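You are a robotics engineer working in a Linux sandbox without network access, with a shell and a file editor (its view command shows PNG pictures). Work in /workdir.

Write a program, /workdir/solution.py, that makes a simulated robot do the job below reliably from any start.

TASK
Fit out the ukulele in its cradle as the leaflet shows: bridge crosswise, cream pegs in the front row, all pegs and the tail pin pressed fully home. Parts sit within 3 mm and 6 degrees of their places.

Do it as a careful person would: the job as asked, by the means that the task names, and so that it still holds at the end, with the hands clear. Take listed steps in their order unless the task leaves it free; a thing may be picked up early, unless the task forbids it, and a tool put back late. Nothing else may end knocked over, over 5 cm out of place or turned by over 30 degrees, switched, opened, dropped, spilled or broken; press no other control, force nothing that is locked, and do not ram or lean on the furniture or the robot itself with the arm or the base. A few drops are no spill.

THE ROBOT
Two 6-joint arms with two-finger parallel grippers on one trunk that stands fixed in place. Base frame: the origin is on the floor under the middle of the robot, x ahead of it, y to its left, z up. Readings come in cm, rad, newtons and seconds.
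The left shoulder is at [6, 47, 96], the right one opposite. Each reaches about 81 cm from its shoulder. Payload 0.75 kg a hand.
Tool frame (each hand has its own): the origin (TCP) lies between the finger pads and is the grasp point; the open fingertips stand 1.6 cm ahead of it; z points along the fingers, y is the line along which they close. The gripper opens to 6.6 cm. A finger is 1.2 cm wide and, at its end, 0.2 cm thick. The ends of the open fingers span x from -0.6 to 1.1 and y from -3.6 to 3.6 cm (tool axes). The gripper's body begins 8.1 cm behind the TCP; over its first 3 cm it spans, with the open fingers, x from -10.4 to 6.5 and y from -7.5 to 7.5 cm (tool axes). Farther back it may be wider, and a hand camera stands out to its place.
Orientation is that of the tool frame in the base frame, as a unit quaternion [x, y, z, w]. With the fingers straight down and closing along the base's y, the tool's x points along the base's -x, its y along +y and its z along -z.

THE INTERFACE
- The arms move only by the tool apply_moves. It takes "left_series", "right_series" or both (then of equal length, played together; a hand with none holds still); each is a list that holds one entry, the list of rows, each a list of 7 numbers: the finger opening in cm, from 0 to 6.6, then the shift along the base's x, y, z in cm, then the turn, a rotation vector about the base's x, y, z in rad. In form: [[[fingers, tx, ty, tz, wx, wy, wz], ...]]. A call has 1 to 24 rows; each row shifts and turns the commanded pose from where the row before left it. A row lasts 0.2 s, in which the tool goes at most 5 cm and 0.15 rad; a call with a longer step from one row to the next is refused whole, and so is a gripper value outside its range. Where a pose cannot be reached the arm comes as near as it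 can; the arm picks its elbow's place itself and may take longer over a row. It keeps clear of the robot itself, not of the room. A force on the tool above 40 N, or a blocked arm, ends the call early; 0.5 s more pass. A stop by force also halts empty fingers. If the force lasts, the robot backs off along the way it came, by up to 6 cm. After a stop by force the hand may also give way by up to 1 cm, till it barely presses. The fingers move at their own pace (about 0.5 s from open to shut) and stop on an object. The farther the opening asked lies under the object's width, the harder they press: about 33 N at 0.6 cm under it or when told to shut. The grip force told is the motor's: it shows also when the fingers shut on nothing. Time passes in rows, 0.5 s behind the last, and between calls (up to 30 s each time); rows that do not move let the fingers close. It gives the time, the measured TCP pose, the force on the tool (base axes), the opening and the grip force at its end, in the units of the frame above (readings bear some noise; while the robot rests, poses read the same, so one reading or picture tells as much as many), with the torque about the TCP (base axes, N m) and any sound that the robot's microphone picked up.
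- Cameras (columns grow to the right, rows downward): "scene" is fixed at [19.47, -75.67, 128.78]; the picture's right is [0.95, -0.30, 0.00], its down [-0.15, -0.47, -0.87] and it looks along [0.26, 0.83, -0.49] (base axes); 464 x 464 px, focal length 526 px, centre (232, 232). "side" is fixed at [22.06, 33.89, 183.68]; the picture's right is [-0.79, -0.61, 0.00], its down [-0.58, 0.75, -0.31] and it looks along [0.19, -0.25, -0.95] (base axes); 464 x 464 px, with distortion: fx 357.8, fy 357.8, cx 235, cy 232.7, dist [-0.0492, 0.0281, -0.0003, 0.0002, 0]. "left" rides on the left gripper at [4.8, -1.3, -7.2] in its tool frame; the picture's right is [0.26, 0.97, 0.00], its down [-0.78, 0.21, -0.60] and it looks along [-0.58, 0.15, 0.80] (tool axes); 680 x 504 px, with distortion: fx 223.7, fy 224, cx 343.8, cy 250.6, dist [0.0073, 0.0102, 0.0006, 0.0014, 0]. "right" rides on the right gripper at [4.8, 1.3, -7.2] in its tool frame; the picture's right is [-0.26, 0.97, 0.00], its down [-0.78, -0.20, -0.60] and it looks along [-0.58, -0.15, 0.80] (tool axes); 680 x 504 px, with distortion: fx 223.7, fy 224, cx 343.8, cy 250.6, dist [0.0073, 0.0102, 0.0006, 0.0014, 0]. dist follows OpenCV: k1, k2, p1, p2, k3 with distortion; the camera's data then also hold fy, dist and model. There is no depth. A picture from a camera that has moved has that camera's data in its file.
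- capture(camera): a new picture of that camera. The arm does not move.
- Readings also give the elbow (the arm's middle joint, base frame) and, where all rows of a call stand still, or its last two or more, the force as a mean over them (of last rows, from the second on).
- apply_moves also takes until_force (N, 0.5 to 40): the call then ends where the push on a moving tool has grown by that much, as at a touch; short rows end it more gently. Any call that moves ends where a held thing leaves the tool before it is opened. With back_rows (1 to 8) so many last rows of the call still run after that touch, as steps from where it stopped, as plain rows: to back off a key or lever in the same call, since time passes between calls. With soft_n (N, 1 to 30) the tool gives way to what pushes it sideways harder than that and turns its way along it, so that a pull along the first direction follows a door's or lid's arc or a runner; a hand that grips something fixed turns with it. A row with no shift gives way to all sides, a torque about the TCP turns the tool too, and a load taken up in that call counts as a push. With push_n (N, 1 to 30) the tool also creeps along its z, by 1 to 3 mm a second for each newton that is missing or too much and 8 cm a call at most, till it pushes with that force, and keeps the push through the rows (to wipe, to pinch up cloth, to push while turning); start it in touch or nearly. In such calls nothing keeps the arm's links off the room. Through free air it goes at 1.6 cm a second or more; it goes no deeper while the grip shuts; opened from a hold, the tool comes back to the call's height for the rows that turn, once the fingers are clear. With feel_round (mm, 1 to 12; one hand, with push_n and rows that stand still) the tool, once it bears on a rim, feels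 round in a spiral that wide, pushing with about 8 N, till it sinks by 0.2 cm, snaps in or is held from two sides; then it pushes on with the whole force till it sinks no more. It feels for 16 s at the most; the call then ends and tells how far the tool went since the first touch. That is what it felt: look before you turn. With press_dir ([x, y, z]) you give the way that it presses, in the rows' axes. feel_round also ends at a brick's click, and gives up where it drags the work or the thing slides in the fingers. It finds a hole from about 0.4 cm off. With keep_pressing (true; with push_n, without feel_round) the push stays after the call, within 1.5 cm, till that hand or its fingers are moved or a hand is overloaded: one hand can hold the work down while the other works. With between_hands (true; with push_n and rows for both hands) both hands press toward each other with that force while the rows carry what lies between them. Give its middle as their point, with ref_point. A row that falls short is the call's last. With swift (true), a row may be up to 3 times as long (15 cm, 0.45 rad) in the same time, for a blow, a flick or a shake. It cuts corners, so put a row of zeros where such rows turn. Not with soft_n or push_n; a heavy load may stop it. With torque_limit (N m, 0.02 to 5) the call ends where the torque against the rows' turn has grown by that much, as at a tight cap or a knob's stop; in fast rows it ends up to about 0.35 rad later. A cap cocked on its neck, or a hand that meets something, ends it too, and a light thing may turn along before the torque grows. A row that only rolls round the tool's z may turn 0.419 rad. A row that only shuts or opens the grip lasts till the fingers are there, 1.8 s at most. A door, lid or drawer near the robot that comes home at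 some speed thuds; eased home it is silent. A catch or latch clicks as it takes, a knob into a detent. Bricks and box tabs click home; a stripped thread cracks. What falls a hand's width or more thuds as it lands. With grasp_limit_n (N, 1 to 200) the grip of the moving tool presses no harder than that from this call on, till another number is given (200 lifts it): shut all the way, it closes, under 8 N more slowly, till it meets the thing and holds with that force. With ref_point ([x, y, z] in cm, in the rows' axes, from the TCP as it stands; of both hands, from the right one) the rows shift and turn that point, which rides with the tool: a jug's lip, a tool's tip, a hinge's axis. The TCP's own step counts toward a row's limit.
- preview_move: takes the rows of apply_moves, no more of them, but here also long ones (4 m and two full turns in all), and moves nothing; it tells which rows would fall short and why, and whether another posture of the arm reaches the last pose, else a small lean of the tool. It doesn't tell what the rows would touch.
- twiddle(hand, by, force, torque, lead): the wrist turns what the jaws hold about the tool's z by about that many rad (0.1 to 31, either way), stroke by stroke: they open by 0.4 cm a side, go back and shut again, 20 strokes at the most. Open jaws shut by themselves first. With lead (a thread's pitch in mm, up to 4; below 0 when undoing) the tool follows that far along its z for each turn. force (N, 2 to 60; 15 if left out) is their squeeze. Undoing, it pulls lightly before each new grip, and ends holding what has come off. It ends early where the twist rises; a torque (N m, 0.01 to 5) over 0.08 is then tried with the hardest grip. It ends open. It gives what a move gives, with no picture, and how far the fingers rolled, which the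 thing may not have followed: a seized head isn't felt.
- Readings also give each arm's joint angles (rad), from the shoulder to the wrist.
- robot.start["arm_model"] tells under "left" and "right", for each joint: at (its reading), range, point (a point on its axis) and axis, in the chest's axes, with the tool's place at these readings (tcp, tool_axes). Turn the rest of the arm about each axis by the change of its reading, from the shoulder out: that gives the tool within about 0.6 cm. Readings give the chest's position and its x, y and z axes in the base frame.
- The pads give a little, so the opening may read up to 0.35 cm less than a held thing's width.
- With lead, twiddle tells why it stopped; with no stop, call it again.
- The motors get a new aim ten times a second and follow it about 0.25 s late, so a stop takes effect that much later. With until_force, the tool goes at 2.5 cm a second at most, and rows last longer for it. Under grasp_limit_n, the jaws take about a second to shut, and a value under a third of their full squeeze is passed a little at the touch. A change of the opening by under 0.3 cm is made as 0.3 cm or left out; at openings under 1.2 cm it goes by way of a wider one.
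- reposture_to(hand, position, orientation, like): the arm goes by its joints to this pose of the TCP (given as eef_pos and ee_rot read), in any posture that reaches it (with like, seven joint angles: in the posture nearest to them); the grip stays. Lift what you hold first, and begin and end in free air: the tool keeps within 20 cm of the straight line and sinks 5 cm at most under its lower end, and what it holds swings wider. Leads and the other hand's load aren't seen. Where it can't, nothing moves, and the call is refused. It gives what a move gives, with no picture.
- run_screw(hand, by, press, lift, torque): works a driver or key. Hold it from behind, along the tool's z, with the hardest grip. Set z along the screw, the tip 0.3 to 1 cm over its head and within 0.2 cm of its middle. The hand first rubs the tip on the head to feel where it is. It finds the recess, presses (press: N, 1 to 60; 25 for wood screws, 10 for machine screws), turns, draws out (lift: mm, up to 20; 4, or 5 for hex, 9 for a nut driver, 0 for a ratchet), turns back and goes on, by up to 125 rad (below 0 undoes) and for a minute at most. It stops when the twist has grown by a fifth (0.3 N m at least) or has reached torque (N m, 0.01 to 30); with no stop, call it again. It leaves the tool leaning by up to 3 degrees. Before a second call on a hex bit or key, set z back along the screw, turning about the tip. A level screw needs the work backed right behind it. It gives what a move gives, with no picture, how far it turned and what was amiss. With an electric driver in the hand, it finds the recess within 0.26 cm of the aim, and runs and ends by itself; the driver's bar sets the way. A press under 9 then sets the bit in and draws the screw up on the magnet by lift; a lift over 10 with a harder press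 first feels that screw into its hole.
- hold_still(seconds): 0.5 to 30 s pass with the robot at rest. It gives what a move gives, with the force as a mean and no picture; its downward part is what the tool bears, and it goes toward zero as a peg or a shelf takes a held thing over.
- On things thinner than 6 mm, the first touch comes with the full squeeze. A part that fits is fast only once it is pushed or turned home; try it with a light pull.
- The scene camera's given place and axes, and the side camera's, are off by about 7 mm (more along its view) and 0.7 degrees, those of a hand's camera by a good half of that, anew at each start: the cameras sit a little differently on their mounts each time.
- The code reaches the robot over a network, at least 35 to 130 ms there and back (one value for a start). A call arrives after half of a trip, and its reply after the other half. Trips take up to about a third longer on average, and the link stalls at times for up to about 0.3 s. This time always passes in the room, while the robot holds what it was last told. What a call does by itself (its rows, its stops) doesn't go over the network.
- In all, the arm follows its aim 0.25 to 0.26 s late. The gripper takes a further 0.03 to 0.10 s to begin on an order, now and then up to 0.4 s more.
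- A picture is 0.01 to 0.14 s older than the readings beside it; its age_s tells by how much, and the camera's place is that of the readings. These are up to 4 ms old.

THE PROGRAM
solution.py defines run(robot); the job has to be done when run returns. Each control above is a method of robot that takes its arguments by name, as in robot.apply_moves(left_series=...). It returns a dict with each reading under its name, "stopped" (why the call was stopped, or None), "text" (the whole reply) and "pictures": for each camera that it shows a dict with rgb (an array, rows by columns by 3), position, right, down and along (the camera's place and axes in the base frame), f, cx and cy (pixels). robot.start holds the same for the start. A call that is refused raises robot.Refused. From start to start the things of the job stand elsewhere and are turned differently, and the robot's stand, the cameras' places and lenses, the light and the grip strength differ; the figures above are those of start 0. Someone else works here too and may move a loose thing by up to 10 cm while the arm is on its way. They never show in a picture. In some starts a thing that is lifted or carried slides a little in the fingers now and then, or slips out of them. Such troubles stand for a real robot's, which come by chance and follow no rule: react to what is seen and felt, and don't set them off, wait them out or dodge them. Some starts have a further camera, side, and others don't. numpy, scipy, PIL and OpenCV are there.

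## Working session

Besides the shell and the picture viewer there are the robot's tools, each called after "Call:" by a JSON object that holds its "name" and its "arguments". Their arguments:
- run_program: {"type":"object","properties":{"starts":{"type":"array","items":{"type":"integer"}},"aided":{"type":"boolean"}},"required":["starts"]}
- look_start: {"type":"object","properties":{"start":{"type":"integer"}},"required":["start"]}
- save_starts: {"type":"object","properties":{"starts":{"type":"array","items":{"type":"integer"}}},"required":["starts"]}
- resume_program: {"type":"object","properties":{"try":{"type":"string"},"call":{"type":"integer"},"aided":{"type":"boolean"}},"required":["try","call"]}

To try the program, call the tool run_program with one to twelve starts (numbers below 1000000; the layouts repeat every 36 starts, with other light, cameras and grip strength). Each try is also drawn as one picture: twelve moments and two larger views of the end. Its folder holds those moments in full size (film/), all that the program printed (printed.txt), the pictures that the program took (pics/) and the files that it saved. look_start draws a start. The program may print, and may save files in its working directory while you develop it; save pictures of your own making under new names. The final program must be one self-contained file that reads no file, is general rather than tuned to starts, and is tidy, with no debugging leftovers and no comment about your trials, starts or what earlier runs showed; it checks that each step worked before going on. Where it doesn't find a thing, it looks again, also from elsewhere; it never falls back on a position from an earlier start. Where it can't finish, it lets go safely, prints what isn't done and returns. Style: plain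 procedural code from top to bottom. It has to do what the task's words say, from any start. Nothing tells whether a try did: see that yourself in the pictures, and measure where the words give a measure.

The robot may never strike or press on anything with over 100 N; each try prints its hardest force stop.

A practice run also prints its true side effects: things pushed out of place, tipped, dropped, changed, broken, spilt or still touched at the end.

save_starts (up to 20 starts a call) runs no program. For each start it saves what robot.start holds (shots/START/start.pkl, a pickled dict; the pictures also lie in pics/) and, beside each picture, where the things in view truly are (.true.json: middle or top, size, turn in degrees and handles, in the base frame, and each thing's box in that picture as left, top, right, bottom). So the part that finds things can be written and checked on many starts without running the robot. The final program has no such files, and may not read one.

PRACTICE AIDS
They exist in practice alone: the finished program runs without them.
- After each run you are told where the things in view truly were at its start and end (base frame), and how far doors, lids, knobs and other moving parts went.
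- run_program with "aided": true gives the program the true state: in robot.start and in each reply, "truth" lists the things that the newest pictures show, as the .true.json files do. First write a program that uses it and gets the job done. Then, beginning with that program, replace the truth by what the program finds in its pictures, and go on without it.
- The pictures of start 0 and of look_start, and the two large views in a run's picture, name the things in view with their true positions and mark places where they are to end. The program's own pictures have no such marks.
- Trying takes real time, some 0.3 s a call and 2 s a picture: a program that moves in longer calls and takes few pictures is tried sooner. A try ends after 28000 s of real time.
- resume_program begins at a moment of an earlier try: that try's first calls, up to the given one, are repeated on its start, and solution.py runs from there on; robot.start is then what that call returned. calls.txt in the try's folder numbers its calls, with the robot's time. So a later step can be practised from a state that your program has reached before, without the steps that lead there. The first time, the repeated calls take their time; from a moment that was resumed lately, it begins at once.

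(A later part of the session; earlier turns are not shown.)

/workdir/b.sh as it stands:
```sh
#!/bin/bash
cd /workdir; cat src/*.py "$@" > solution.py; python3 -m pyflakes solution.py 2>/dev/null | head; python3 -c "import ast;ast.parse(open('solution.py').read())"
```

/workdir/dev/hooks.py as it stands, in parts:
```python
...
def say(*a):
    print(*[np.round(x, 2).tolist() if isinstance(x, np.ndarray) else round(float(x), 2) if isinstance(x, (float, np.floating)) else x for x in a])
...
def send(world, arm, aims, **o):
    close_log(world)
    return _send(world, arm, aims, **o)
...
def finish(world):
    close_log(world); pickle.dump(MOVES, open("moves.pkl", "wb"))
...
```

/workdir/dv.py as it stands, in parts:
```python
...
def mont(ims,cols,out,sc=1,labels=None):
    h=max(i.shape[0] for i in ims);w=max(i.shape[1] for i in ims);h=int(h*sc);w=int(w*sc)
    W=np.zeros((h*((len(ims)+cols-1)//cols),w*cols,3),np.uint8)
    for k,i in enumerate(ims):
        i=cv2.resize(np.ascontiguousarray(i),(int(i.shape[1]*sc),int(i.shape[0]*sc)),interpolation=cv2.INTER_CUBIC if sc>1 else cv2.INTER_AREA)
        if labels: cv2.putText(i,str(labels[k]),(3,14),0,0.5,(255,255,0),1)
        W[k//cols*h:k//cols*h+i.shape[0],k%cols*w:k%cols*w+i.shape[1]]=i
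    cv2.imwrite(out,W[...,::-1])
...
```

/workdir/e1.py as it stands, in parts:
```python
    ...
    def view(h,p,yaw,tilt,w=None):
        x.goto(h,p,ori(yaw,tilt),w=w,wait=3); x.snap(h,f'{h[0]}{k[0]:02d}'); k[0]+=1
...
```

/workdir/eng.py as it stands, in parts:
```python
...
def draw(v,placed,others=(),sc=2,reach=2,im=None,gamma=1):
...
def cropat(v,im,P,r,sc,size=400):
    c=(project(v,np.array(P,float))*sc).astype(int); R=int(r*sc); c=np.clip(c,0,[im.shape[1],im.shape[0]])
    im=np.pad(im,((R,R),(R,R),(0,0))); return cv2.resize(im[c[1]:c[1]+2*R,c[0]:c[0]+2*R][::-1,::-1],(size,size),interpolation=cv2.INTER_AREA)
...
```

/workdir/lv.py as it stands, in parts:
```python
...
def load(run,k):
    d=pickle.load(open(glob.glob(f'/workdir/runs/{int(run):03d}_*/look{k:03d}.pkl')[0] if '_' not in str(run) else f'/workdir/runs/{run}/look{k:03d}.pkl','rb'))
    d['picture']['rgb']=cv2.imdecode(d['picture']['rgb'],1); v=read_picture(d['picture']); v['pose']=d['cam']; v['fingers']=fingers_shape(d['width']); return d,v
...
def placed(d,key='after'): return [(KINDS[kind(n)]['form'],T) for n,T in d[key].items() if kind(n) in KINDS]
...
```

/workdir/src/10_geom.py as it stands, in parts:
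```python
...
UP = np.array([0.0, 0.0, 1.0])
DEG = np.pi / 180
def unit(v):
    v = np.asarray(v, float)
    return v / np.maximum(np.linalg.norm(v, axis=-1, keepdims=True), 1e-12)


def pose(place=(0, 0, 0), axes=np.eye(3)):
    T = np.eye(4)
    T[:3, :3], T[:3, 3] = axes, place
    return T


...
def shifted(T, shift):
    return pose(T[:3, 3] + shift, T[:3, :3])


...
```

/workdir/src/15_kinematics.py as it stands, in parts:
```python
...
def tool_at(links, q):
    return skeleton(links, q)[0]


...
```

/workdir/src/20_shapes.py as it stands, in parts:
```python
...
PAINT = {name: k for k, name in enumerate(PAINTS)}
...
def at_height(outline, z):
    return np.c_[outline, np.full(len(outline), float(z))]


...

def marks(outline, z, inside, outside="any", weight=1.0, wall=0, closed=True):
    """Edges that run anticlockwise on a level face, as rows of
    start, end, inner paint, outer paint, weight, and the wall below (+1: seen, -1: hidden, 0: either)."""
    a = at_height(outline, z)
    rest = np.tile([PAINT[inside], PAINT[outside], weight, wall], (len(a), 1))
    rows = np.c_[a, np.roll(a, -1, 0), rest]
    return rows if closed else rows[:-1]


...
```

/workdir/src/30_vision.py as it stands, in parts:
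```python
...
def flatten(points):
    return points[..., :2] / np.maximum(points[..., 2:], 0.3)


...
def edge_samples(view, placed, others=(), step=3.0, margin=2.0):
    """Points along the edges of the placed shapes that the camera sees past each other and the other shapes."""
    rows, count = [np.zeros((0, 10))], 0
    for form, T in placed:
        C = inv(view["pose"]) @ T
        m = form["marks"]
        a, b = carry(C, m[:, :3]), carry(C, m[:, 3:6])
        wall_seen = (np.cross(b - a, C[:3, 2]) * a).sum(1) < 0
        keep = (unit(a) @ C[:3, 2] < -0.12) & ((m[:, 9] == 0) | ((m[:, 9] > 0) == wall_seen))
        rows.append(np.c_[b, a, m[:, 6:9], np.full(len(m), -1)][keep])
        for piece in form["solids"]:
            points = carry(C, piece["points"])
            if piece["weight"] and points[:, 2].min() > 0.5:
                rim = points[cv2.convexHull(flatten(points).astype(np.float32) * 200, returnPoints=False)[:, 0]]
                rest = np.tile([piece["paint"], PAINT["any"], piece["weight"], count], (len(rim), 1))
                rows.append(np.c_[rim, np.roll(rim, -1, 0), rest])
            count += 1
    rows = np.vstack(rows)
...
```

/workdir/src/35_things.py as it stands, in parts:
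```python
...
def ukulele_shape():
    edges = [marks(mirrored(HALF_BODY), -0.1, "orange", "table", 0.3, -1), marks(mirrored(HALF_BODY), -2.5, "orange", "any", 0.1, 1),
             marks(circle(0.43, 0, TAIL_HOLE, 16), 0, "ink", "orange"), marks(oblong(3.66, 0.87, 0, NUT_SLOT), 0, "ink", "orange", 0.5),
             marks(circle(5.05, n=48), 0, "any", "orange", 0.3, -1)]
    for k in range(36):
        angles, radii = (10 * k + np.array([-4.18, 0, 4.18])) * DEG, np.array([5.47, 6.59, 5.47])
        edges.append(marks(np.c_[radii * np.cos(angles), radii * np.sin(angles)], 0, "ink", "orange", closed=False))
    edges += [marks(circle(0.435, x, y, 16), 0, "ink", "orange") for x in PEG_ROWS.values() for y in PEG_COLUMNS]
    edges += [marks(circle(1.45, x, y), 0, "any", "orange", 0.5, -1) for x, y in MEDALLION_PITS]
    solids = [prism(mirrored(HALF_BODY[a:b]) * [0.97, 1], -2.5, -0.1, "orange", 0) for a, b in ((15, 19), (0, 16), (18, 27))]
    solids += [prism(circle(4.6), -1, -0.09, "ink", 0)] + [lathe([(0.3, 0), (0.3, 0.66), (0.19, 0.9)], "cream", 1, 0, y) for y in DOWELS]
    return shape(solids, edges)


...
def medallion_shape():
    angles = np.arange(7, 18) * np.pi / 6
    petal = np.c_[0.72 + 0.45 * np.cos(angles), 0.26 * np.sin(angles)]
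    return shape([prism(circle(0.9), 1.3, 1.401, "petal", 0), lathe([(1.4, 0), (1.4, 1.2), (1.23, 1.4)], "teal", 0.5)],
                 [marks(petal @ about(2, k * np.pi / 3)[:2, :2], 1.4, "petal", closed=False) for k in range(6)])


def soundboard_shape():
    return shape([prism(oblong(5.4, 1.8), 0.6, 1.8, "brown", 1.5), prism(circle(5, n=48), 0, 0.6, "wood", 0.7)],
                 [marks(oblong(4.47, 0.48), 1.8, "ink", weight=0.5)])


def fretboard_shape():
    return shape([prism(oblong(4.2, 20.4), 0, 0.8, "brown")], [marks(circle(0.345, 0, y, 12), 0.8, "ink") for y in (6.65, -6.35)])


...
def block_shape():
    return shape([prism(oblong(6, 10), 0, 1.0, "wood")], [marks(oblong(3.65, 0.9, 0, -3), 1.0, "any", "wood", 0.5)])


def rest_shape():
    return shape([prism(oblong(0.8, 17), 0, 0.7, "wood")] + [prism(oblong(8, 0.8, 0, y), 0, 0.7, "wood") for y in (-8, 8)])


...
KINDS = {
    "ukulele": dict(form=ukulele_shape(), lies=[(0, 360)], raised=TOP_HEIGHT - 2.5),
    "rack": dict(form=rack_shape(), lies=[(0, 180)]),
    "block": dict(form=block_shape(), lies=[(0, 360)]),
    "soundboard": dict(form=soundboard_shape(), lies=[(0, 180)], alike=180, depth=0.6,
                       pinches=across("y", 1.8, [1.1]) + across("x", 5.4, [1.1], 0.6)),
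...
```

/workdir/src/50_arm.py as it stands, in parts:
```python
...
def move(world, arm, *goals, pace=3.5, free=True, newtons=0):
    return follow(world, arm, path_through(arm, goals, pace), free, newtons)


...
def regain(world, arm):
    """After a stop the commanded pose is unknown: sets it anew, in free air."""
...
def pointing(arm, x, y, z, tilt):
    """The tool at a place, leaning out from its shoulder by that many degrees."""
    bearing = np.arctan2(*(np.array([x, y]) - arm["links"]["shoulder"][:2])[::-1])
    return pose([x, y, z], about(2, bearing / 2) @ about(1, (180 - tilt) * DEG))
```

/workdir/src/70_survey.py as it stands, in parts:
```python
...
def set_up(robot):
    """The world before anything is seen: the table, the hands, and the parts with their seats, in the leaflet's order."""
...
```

```bash
cd /workdir && cat > t6.py <<'E'
from eng import *
np.set_printoptions(precision=2,suppress=True,linewidth=200,sign=' ',floatmode='fixed')
M=pickle.load(open(glob.glob(f'runs/{int(sys.argv[1]):03d}*/moves.pkl')[0],'rb')); a,b=int(sys.argv[2]),int(sys.argv[3])
for m in M:
    if a<=m['look']<=b:
        L=m['links']; tgt=m['path'][-1]; 
        print(m['look'],'F' if m['free'] else 'c','want',(tgt-m['q0'])/DEG,'err',(m['q']-tgt)/DEG,'aim-q',(m['aim']-m['q'])/DEG,'xyz',tool_at(L,m['q'])[:3,3]-tool_at(L,tgt)[:3,3])
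E
python3 t6.py 12 55 72
```

```text
55 F want [-26.02 -48.20  12.77  18.28  74.37 -18.87] err [ 0.08  0.09 -0.44  0.24  0.87 -0.35] aim-q [-0.28 -1.48  0.40  0.30 -0.16  0.05] xyz [-0.12 -0.11  0.18]
55 F want [ 61.41  55.42 -40.72 -15.37 -21.78  64.41] err [-0.62  0.39 -0.19  0.58  0.30 -0.52] aim-q [ 0.27 -1.22  1.04 -0.93 -0.81  0.85] xyz [ 0.32 -0.35 -0.33]
56 F want [ 1.16  2.51  1.28 -2.44 -4.48  3.30] err [-0.17  0.08  0.06  0.48 -0.03 -0.43] aim-q [ 0.34 -1.19  0.91 -0.97 -0.59  0.88] xyz [-0.00 -0.09 -0.15]
57 F want [ 0.32  1.83  0.21 -1.28 -2.06  1.47] err [-0.06  0.06 -0.13  0.40  0.13 -0.57] aim-q [ 0.29 -1.22  1.06 -1.01 -0.74  1.13] xyz [-0.04  0.01 -0.03]
57 c want [ 0.00 -3.61 -0.42  0.90  3.83 -1.54] err [-0.00  0.74 -1.30  1.11  1.39 -0.81] aim-q [ 0.25 -3.92  0.76 -0.55 -0.86  0.31] xyz [-0.20  0.11 -0.18]
58 F want [-20.14  -0.94  -4.69  20.28  -2.70 -84.67] err [-0.07  0.19 -0.97  0.02  0.37 -0.24] aim-q [-0.07 -1.47  0.44  0.54 -1.02 -0.26] xyz [ 0.28  0.19  0.34]
59 F want [-0.07  1.92  1.80 -0.14 -2.82 -0.16] err [-0.02 -0.19 -0.18 -1.38  0.19  0.04] aim-q [-0.10 -1.22  1.19  0.67 -0.97 -0.48] xyz [ 0.33 -0.23  0.27]
60 c want [-0.08  0.92  0.64  1.58 -1.32 -0.80] err [ 0.03 -0.27 -0.22 -0.31  0.60  0.27] aim-q [-0.14 -1.00  1.34  0.86 -1.44 -0.72] xyz [ 0.02 -0.04  0.34]
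61 c want [-0.01 -0.63  0.02  0.21  0.71 -0.05] err [-0.04  0.46 -0.06 -0.17  1.38 -0.07] aim-q [-0.08 -3.82  1.18  0.73 -0.85 -0.38] xyz [-0.36 -0.43 -0.55]
62 c want [-0.01  0.37  0.59  0.34 -2.54 -0.37] err [ 0.01  0.09 -0.32 -0.05  0.64  0.19] aim-q [-0.12 -1.36  1.44  0.61 -1.49 -0.64] xyz [-0.05 -0.04  0.04]
63 c want [-0.00  0.30  0.08  0.02 -0.37 -0.03] err [-0.02 -0.41  0.16  0.14  0.15 -0.16] aim-q [-0.10 -0.61  1.12  0.39 -0.88 -0.29] xyz [-0.03  0.00  0.32]
64 c want [ 0.00 -0.02 -0.01 -0.00  0.02  0.00] err [ 0.03 -0.02  0.20  0.12  0.14 -0.15] aim-q [-0.14 -1.26  0.93  0.44 -0.99 -0.30] xyz [-0.15 -0.06 -0.10]
64 c want [ 0.00 -3.43 -1.56 -0.23  4.99  0.39] err [-0.00  0.34 -0.21 -0.75  0.74  0.70] aim-q [-0.11 -3.70  0.03  0.19 -0.21  0.01] xyz [-0.02 -0.31 -0.30]
65 F want [-15.85 -35.88  61.79 -19.97 -13.85 118.59] err [-0.16  0.64  0.70  0.39 -1.21 -0.36] aim-q [ 0.04 -2.56  0.42 -0.95  0.36  1.06] xyz [-0.27 -0.04 -0.66]
66 F want [ 0.19  4.70 -0.69 -1.70 -2.65  1.22] err [-0.39  0.44  0.24  0.21 -1.42  0.02] aim-q [ 0.63 -1.17 -0.42 -0.87  0.78  0.77] xyz [ 0.16  0.01 -0.36]
67 F want [ 0.23  2.51  0.18 -1.33 -1.89  0.26] err [-0.13 -0.19  0.18  0.61 -0.82 -0.20] aim-q [ 0.51 -0.84  0.58 -1.32  0.39  0.99] xyz [ 0.08  0.18  0.02]
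67 c want [ 0.00 -5.49 -1.03  2.44  6.22 -3.14] err [ 0.06  0.11  0.40  0.94 -0.32 -0.75] aim-q [ 0.37 -2.34 -0.72 -0.38  0.85  0.30] xyz [-0.34  0.12 -0.25]
68 F want [ -9.39  18.40 -36.39  12.08  11.20 -77.82] err [ 0.21 -0.11 -0.32  0.54  1.02 -0.10] aim-q [-0.27 -1.20  0.00  0.01 -0.49 -0.35] xyz [-0.23  0.26  0.21]
69 F want [-0.01  1.42  0.62 -1.51 -2.21  0.87] err [-0.13  0.06 -0.22 -0.30  0.59  0.55] aim-q [ 0.00 -1.29  0.87 -0.56 -0.81  0.29] xyz [-0.02 -0.22  0.04]
70 c want [ 0.15  0.93  0.65  0.18 -1.85  0.16] err [ 0.22 -0.25 -0.49  0.15  0.76  0.85] aim-q [ 0.20 -1.02  1.27  0.27 -1.19 -0.15] xyz [ 0.03  0.24  0.42]
71 c want [-0.21 -0.85  0.22 -0.11  0.52 -0.19] err [ 0.01  0.22 -0.26 -0.52  1.00 -0.60] aim-q [-0.14 -3.47  1.04 -0.26 -0.68  0.17] xyz [-0.18 -0.21 -0.09]
72 c want [-0.01  0.60  0.87  0.45 -2.70 -0.10] err [-0.07  0.00 -0.24  0.23  0.40 -0.39] aim-q [-0.06 -1.27  1.02  0.19 -0.83 -0.03] xyz [ 0.01  0.00  0.10]
```

```bash
cd /workdir && cat > t6b.py <<'E'
from eng import *
np.set_printoptions(precision=1,suppress=True,linewidth=200,sign=' ',floatmode='fixed')
M=pickle.load(open(glob.glob(f'runs/{int(sys.argv[1]):03d}*/moves.pkl')[0],'rb'))
for m in M:
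    if m['hand']==sys.argv[2] and m['free'] and m['look']<int(sys.argv[3]):
        print(m['look'],len(m['path']),'q',(m['q']/DEG).round().astype(int),''.join('-+'[w] for w in m['way']),(m['aim']-m['q'])/DEG, 'minel %.2f minpitch %.2f'%(m['path'][:,2].min(),m['path'][:,4].min()))
E
python3 t6b.py 12 right 60; grep -c . runs/012_start15/calls.txt; grep -v "apply_moves$\|capture$" runs/012_start15/calls.txt
```

```text
0 10 q [  2 -11 110   0  81   1] -+++-- [ 0.0 -0.0 -0.3  0.1  0.1  0.0] minel 1.60 minpitch 1.42
4 21 q [43 32 60 -6 74 24] +-+--+ [ 0.2 -2.1 -0.9 -0.2  0.3  0.1] minel 0.90 minpitch 1.31
5 10 q [50 42 45 -2 93 24] +-++-+ [ 0.2 -2.0 -1.4  0.0  0.4  0.3] minel 0.65 minpitch 1.32
6 17 q [16  8 95 -1 75  6] --++-- [-0.1 -1.8 -0.4  0.1  0.2  0.1] minel 0.70 minpitch 1.31
7 10 q [  1 -11 109  -2  81  -1] --+--- [-0.2 -1.5  0.1 -0.1 -0.1 -0.2] minel 1.55 minpitch 1.35
22 25 q [ 42  39  81   6  72 -53] ++++-- [-0.1 -1.1  0.8  0.6 -0.5 -0.7] minel 1.03 minpitch 1.24
23 4 q [ 41  41  84   8  65 -55] -+++-- [-0.3 -0.9  0.4  0.7 -0.0 -0.8] minel 1.43 minpitch 1.14
24 4 q [ 41  43  84   8  63 -56] -+++-- [-0.5 -1.1  0.6  0.7 -0.5 -0.7] minel 1.46 minpitch 1.10
25 10 q [ 32  42  70  -2  67 -60] -+---- [-0.3 -1.1 -0.3  0.4 -0.3 -0.7] minel 1.23 minpitch 1.17
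26 5 q [ 32  43  71  -2  64 -60] -+++-- [-0.3 -0.8  0.2  0.7  0.0 -0.7] minel 1.21 minpitch 1.13
34 17 q [ 60  50  58  12  63 -58] ++++-- [ 0.0 -1.3  1.3  0.9 -1.1 -0.7] minel 1.01 minpitch 1.08
35 5 q [ 60  52  60  12  58 -59] ++++-- [ 0.1 -1.1  1.0  0.5 -0.8 -0.3] minel 1.01 minpitch 1.01
36 5 q [ 60  54  60  12  56 -59] ++++-- [ 0.1 -1.5  1.5  0.8 -1.1 -0.7] minel 1.04 minpitch 0.97
37 43 q [ 26  36  81 -12  65 119] -+--++ [ 0.1 -0.8 -0.5 -0.8  0.7  0.6] minel 1.00 minpitch 1.03
38 4 q [ 26  39  81 -12  65 118] ++--+- [ 0.3 -0.7 -0.5 -0.8  0.7  0.2] minel 1.41 minpitch 1.13
44 36 q [  2 -10 111  -1  80  -2] --++-- [-0.7 -2.2  0.2  0.3 -0.0 -0.7] minel 1.04 minpitch 1.15
55 31 q [ 63  45  70 -16  59  62] -++--+ [ 0.3 -1.2  1.0 -0.9 -0.8  0.8] minel 0.77 minpitch 1.02
56 4 q [ 63  47  71 -18  54  65] +++--+ [ 0.3 -1.2  0.9 -1.0 -0.6  0.9] minel 1.22 minpitch 0.95
57 4 q [ 64  49  71 -19  52  66] +++--+ [ 0.3 -1.2  1.1 -1.0 -0.7  1.1] minel 1.24 minpitch 0.91
58 23 q [ 43  46  64   4  55 -21] -+-+-- [-0.1 -1.5  0.4  0.5 -1.0 -0.3] minel 1.13 minpitch 0.96
59 6 q [ 43  47  65   2  52 -21] -++--- [-0.1 -1.2  1.2  0.7 -1.0 -0.5] minel 1.11 minpitch 0.91
235
1 1.0 s reposture_to
2 1.8 s reposture_to
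57 118.0 s reposture_to
207 373.8 s reposture_to
```

```bash
cd /workdir && python3 lv.py 12 8 9 22 27 46 53 full n=3
```

```text
(no output)
```

View /workdir/v/a.png

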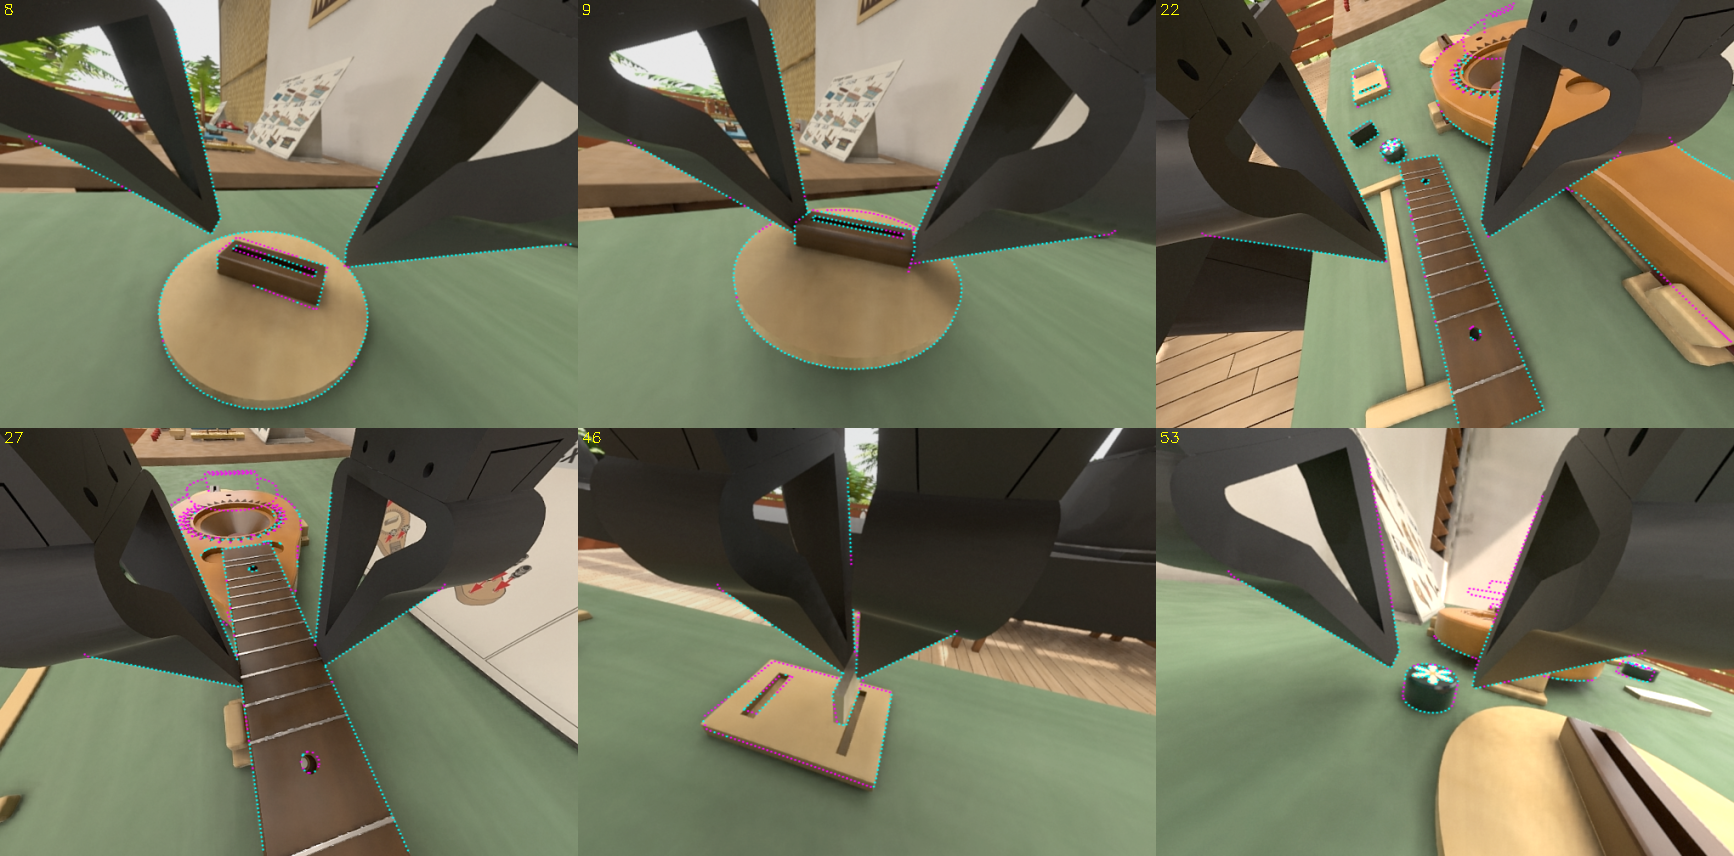

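```bash
cd /workdir && cat > t7.py <<'E'
from eng import *
from scipy.optimize import minimize
Ms=[pickle.load(open(f,'rb')) for f in sorted(glob.glob('runs/*/moves.pkl'))]
rows=[]
for M in Ms:
  for h in('left','right'):
    seq=[]
    for m in M:
        if m['hand']!=h: continue
        P=np.r_[[m['q0']],m['path']]; gone=np.abs(np.diff(P,axis=0)).sum(0)/DEG
        up=tool_at(m['links'],P[-1])[2,3]-tool_at(m['links'],P[0])[2,3]>0.3
        sc=np.linalg.norm((tool_at(m['links'],m['q'])[:3,3]-m['links']['shoulder'])[:2])/50
        seq.append(((m['aim']-m['q'])/DEG,2*m['way']-1,gone,(m['free'] or up) and m['ran'] and not m['astray'] and m['newtons']==0,sc,m['astray']))
    rows.append(seq)
def score(j,p,det=False):
    b0,h0,r,qa,qb,qh=p; ll=0; E=[]
    for seq in rows:
        x=np.array([b0,h0]); C=np.diag([.4,.3*h0+.05])**2
        for z,s,g,ok,sc,astray in seq:
            G=np.linalg.norm(g); C=C+np.diag([qa**2*min(G,3)+qb**2*G,qh**2*G])
            if not ok or g[j]<0.1: continue
            H=np.array([1,s[j]])*(sc if j==1 else 1); S=H@C@H+r*r; e=z[j]-H@x; ll+=np.log(1+e*e/S/4)*5+np.log(S); E.append((G,e,s[j]))
            K=C@H/S; x=x+K*e; C=C-np.outer(K,H@C)
    return np.array(E) if det else ll
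for j,(b,h) in enumerate(zip([0,-1.4,-.4,0,0,0],[.12,1.25,.45,.22,.3,.22])):
    r=minimize(lambda p:score(j,p),[b,h,.1,.03,.03,.005],method='Nelder-Mead',options=dict(maxfev=500)); E=score(j,r.x,True); s=E[:,0]<12
    print(j,r.x.round(3),'small',s.sum(),np.percentile(abs(E[s,1]),[50,90]).round(2),'large',np.percentile(abs(E[~s,1]),[50,90]).round(2))
E
python3 t7.py
```

```text
0 [ 0.008  0.108  0.095 -0.     0.01  -0.   ] small 22 [0.07 0.27] large [0.11 0.33]
1 [-1.022  1.038  0.144  0.089  0.037 -0.   ] small 37 [0.22 0.6 ] large [0.25 0.75]
2 [-0.504  0.446  0.191 -0.     0.059 -0.001] small 36 [0.21 0.45] large [0.53 1.14]
3 [0.006 0.145 0.131 0.    0.039 0.   ] small 36 [0.18 0.37] large [0.2  1.26]
4 [ 0.008  0.237  0.183  0.062  0.057 -0.   ] small 38 [0.26 0.61] large [0.38 1.12]
5 [0.182 0.122 0.155 0.003 0.047 0.002] small 35 [0.19 0.41] large [0.39 1.06]
```

```bash
cd /workdir && cat > dev/x2.py <<'E'

def run(robot):
    world = set_up(robot); arm = world["arms"][1]
    regain(world, arm)
    T = pointing(arm, 52, -25, 88, 15); move(world, arm, shifted(T, 3 * UP)); move(world, arm, T, pace=1)
    dice = np.random.default_rng(0)
    for j in (0, 4, 2):
        e = np.eye(6)[j] * DEG; base = arm["aim"].copy(); q0 = arm["q"][j]
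        for back, rows in ((0.7, 1), (0.7, 3), (1.5, 1), (1.5, 4)):
            back = back + (0.9 if j == 2 else 0.2 if j == 4 else 0); out = []
            for _ in range(7):
                d = dice.uniform(-0.15, 0.15)
                send(world, arm, [base - back * e] * 2 + [base + (d - back * (1 - k / rows)) * e for k in range(1, rows + 1)] + [base + d * e])
                out.append((arm["q"][j] - q0) / DEG - d)
            say(j, back, rows, np.array(out), "sd", np.std(out))
        half = (0.12, 0, 0.45, 0, 0.3)[j]
        for amp in (0.1, 0.2, 0.3, 0.45):
            out = []
            for s in (1, 1, 1, -1, -1, -1):
                q1 = arm["q"][j]; c = base + ((q1 - q0) / DEG - half) * e
                send(world, arm, [c, c + s * (half + amp) * e, c, c]); out.append((arm["q"][j] - q1) / DEG)
            say(j, "pulse", amp, np.array(out))
        send(world, arm, [base] * 2)
    finish(world)
E
./b.sh dev/hooks.py dev/x2.py
```

```text
(no output)
```

Call:
{"name": "run_program", "arguments": {"starts": [15]}}

```text
start 15: the program ran to its end; ended at 242 s after 162 calls; force stops 0; side effects: none; picture: runs/013_start15/film.png
truly, at the start (base frame, cm): round soundboard middle [48.1, 33.4, 74.9], turned -132.0 degrees; cream bone saddle middle [34.0, 23.5, 75.4], turned -90.0 degrees; black string nut middle [32.1, 5.4, 74.9], turned 111.0 degrees; dark fretboard middle [37.9, -13.8, 74.9], turned -90.0 degrees; shell medallion middle [35.5, 0.0, 74.7], turned -25.0 degrees; shell medallion middle [55.7, 17.8, 74.7], turned -132.0 degrees; cream tuning peg middle [32.0, -35.5, 76.3], turned -90.0 degrees; cream tuning peg middle [32.0, -40.5, 76.3], turned -90.0 degrees; cream tuning peg middle [32.0, -45.5, 76.3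], turned -90.0 degrees; cream tuning peg middle [32.0, -50.5, 76.3], turned -90.0 degrees; black tuning peg middle [37.5, -35.5, 76.3], turned -90.0 degrees; black tuning peg middle [37.5, -40.5, 76.3], turned -90.0 degrees; black tuning peg middle [37.5, -45.5, 76.3], turned -90.0 degrees; black tuning peg middle [37.5, -50.5, 76.3], turned -90.0 degrees; brass tail pin middle [34.7, -55.5, 76.0], turned -90.0 degrees; ukulele body middle [51.0, -15.7, 76.9], turned -90.0 degrees
truly, at the end (base frame, cm): round soundboard middle [48.1, 33.4, 74.9], turned -132.0 degrees; cream bone saddle middle [34.0, 23.5, 75.4], turned -90.0 degrees; black string nut middle [32.1, 5.4, 74.9], turned 111.0 degrees; dark fretboard middle [37.9, -13.8, 74.9], turned -90.0 degrees; shell medallion middle [35.5, 0.0, 74.7], turned -25.0 degrees; shell medallion middle [55.7, 17.8, 74.7], turned -132.0 degrees; cream tuning peg middle [32.0, -35.5, 76.3], turned -90.0 degrees; cream tuning peg middle [32.0, -40.5, 76.3], turned -90.0 degrees; cream tuning peg middle [32.0, -45.5, 76.3], turned -90.0 degrees; cream tuning peg middle [32.0, -50.5, 76.3], turned -90.0 degrees; black tuning peg middle [37.5, -35.5, 76.3], turned -90.0 degrees; black tuning peg middle [37.5, -40.5, 76.3], turned -90.0 degrees; black tuning peg middle [37.5, -45.5, 76.3], turned -90.0 degrees; black tuning peg middle [37.5, -50.5, 76.3], turned -90.0 degrees; brass tail pin middle [34.7, -55.5, 76.0], turned -90.0 degrees; ukulele body middle [51.0, -15.7, 76.9], turned -90.0 degrees
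0 0.7 1 [-0.04, -0.05, -0.09, -0.08, -0.21, -0.12, -0.26] sd 0.08
0 0.7 3 [-0.3, -0.01, -0.13, -0.09, -0.08, -0.22, -0.09] sd 0.09
0 1.5 1 [-0.07, 0.21, -0.11, -0.3, -0.17, 0.02, -0.14] sd 0.15
0 1.5 4 [-0.12, -0.17, -0.04, -0.03, -0.25, -0.03, -0.14] sd 0.08
0 pulse 0.1 [0.0, 0.0, -0.11, -0.29, -0.11, -0.06]
0 pulse 0.2 [0.0, 0.0, 0.0, -0.23, -0.29, -0.23]
0 pulse 0.3 [0.0, 0.0, 0.0, -0.29, -0.17, -0.34]
0 pulse 0.45 [0.0, 0.11, 0.0, -0.29, -0.29, -0.4]
4 0.9 1 [-0.34, 0.24, -0.06, 0.32, 0.4, 0.33, 0.51] sd 0.27
4 0.9 3 [-0.11, -0.28, 0.11, -0.3, 0.04, -0.14, 0.05] sd 0.15
4 1.7 1 [0.49, 0.34, 0.03, -0.4, -0.32, -0.32, 0.01] sd 0.32
4 1.7 4 [0.01, 0.31, -0.09, -0.23, 0.36, -0.24, -0.01] sd 0.22
4 pulse 0.1 [0.11, 0.0, 0.0, 0.0, 0.0, 0.0]
4 pulse 0.2 [0.0, -0.11, 0.11, 0.0, 0.0, 0.0]
4 pulse 0.3 [0.4, 0.23, 0.4, -0.11, -0.11, -0.17]
4 pulse 0.45 [0.46, 0.11, 0.29, -0.29, -0.29, -0.23]
2 1.6 1 [-0.1, 0.03, -0.32, -0.78, -0.09, -0.6, -0.28] sd 0.27
2 1.6 3 [-0.54, -0.23, -0.17, -0.48, -0.25, -0.36, -0.17] sd 0.14
2 2.4 1 [-0.21, -0.3, -0.5, -0.65, -0.57, -1.35, -0.55] sd 0.34
2 2.4 4 [-0.44, 0.09, -0.68, -0.59, 0.0, -0.7, -0.26] sd 0.3
2 pulse 0.1 [-0.4, -0.63, -0.29, -0.63, -0.17, -0.23]
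2 pulse 0.2 [-0.06, -0.11, -0.29, -0.4, -0.23, -0.29]
2 pulse 0.3 [0.0, -0.17, 0.0, -0.4, -0.52, -0.8]
2 pulse 0.45 [-0.29, -0.34, -0.4, -0.46, -0.52, -0.4]
```

```bash
cd /workdir && python3 - <<'E'
s=open('src/20_shapes.py').read()
a=s.index('def marks(')
s=s[:a]+'''def marks(outline, z, breadth, inside, outside="any", weight=1.0, wall=0, closed=True):
    """Edges that run anticlockwise round a patch of that breadth on a level face, as rows of
    start, end, inner paint, outer paint, weight, the wall below (+1: seen, -1: hidden, 0: either), and breadth."""
    a = at_height(outline, z)
    rest = np.tile([PAINT[inside], PAINT[outside], weight, wall, breadth], (len(a), 1))
    rows = np.c_[a, np.roll(a, -1, 0), rest]
    return rows if closed else rows[:-1]


def shape(solids, edges=()):
    return dict(solids=solids, marks=np.vstack([np.zeros((0, 11)), *edges]))


'''
open('src/20_shapes.py','w').write(s)
s=open('src/30_vision.py').read()
s=s.replace('''        keep = (unit(a) @ C[:3, 2] < -0.12) & ((m[:, 9] == 0) | ((m[:, 9] > 0) == wall_seen))
''','''        along, inward = (flatten(a + 0.01 * unit(step)) - flatten(a) for step in (b - a, np.cross(C[:3, 2], b - a)))
        breadth = 100 * view["focal"][0] * m[:, 10] * np.abs((unit(along)[:, ::-1] * inward) @ [1, -1])
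        keep = (unit(a) @ C[:3, 2] < -0.12) & (breadth > 2.4) & ((m[:, 9] == 0) | ((m[:, 9] > 0) == wall_seen))
''')
open('src/30_vision.py','w').write(s)
s=open('src/35_things.py').read()
s=s.replace('-0.1, "orange", "table"','-0.1, 4, "orange", "table"').replace('-2.5, "orange", "any"','-2.5, 4, "orange", "any"')
s=s.replace('16), 0, "ink"','16), 0, 0.85, "ink"').replace('NUT_SLOT), 0, "ink"','NUT_SLOT), 0, 0.85, "ink"').replace('n=48), 0, "any"','n=48), 0, 0.5, "any"')
s=s.replace('np.sin(angles)], 0, "ink"','np.sin(angles)], 0, 0.5, "ink"').replace('x, y), 0, "any"','x, y), 0, 1.5, "any"').replace('1.4, "petal", closed','1.4, 0.5, "petal", closed')
s=s.replace('0.48), 1.8, "ink"','0.48), 1.8, 0.48, "ink"').replace('12), 0.8, "ink"','12), 0.8, 0.69, "ink"').replace('-3), 1.0, "any"','-3), 1.0, 0.9, "any"')
open('src/35_things.py','w').write(s)
E
cat > m9.py <<'E'
from lv import *
ims=[]
for k in (33,34,55,56,57):
    d,v=load(12,k); ims.append(draw(v,[(rest_shape(),pose([33.5,-15.7,74]))] ,sc=1)[::-1,::-1] if k in(33,34) else cropat(v,draw(v,[x for x in placed(d) if x[0] is KINDS['medallion']['form']],sc=6),d['after']['medallion 2'][:3,3]+.7*UP,40,6,500))
d,v=load(12,64); ims.append(cropat(v,draw(v,placed(d),sc=6),d['after']['medallion 2'][:3,3]+.7*UP,40,6,500))
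mont(ims,3,'v/a.png',0.8)
E
python3 m9.py
```

```text
(no output)
```

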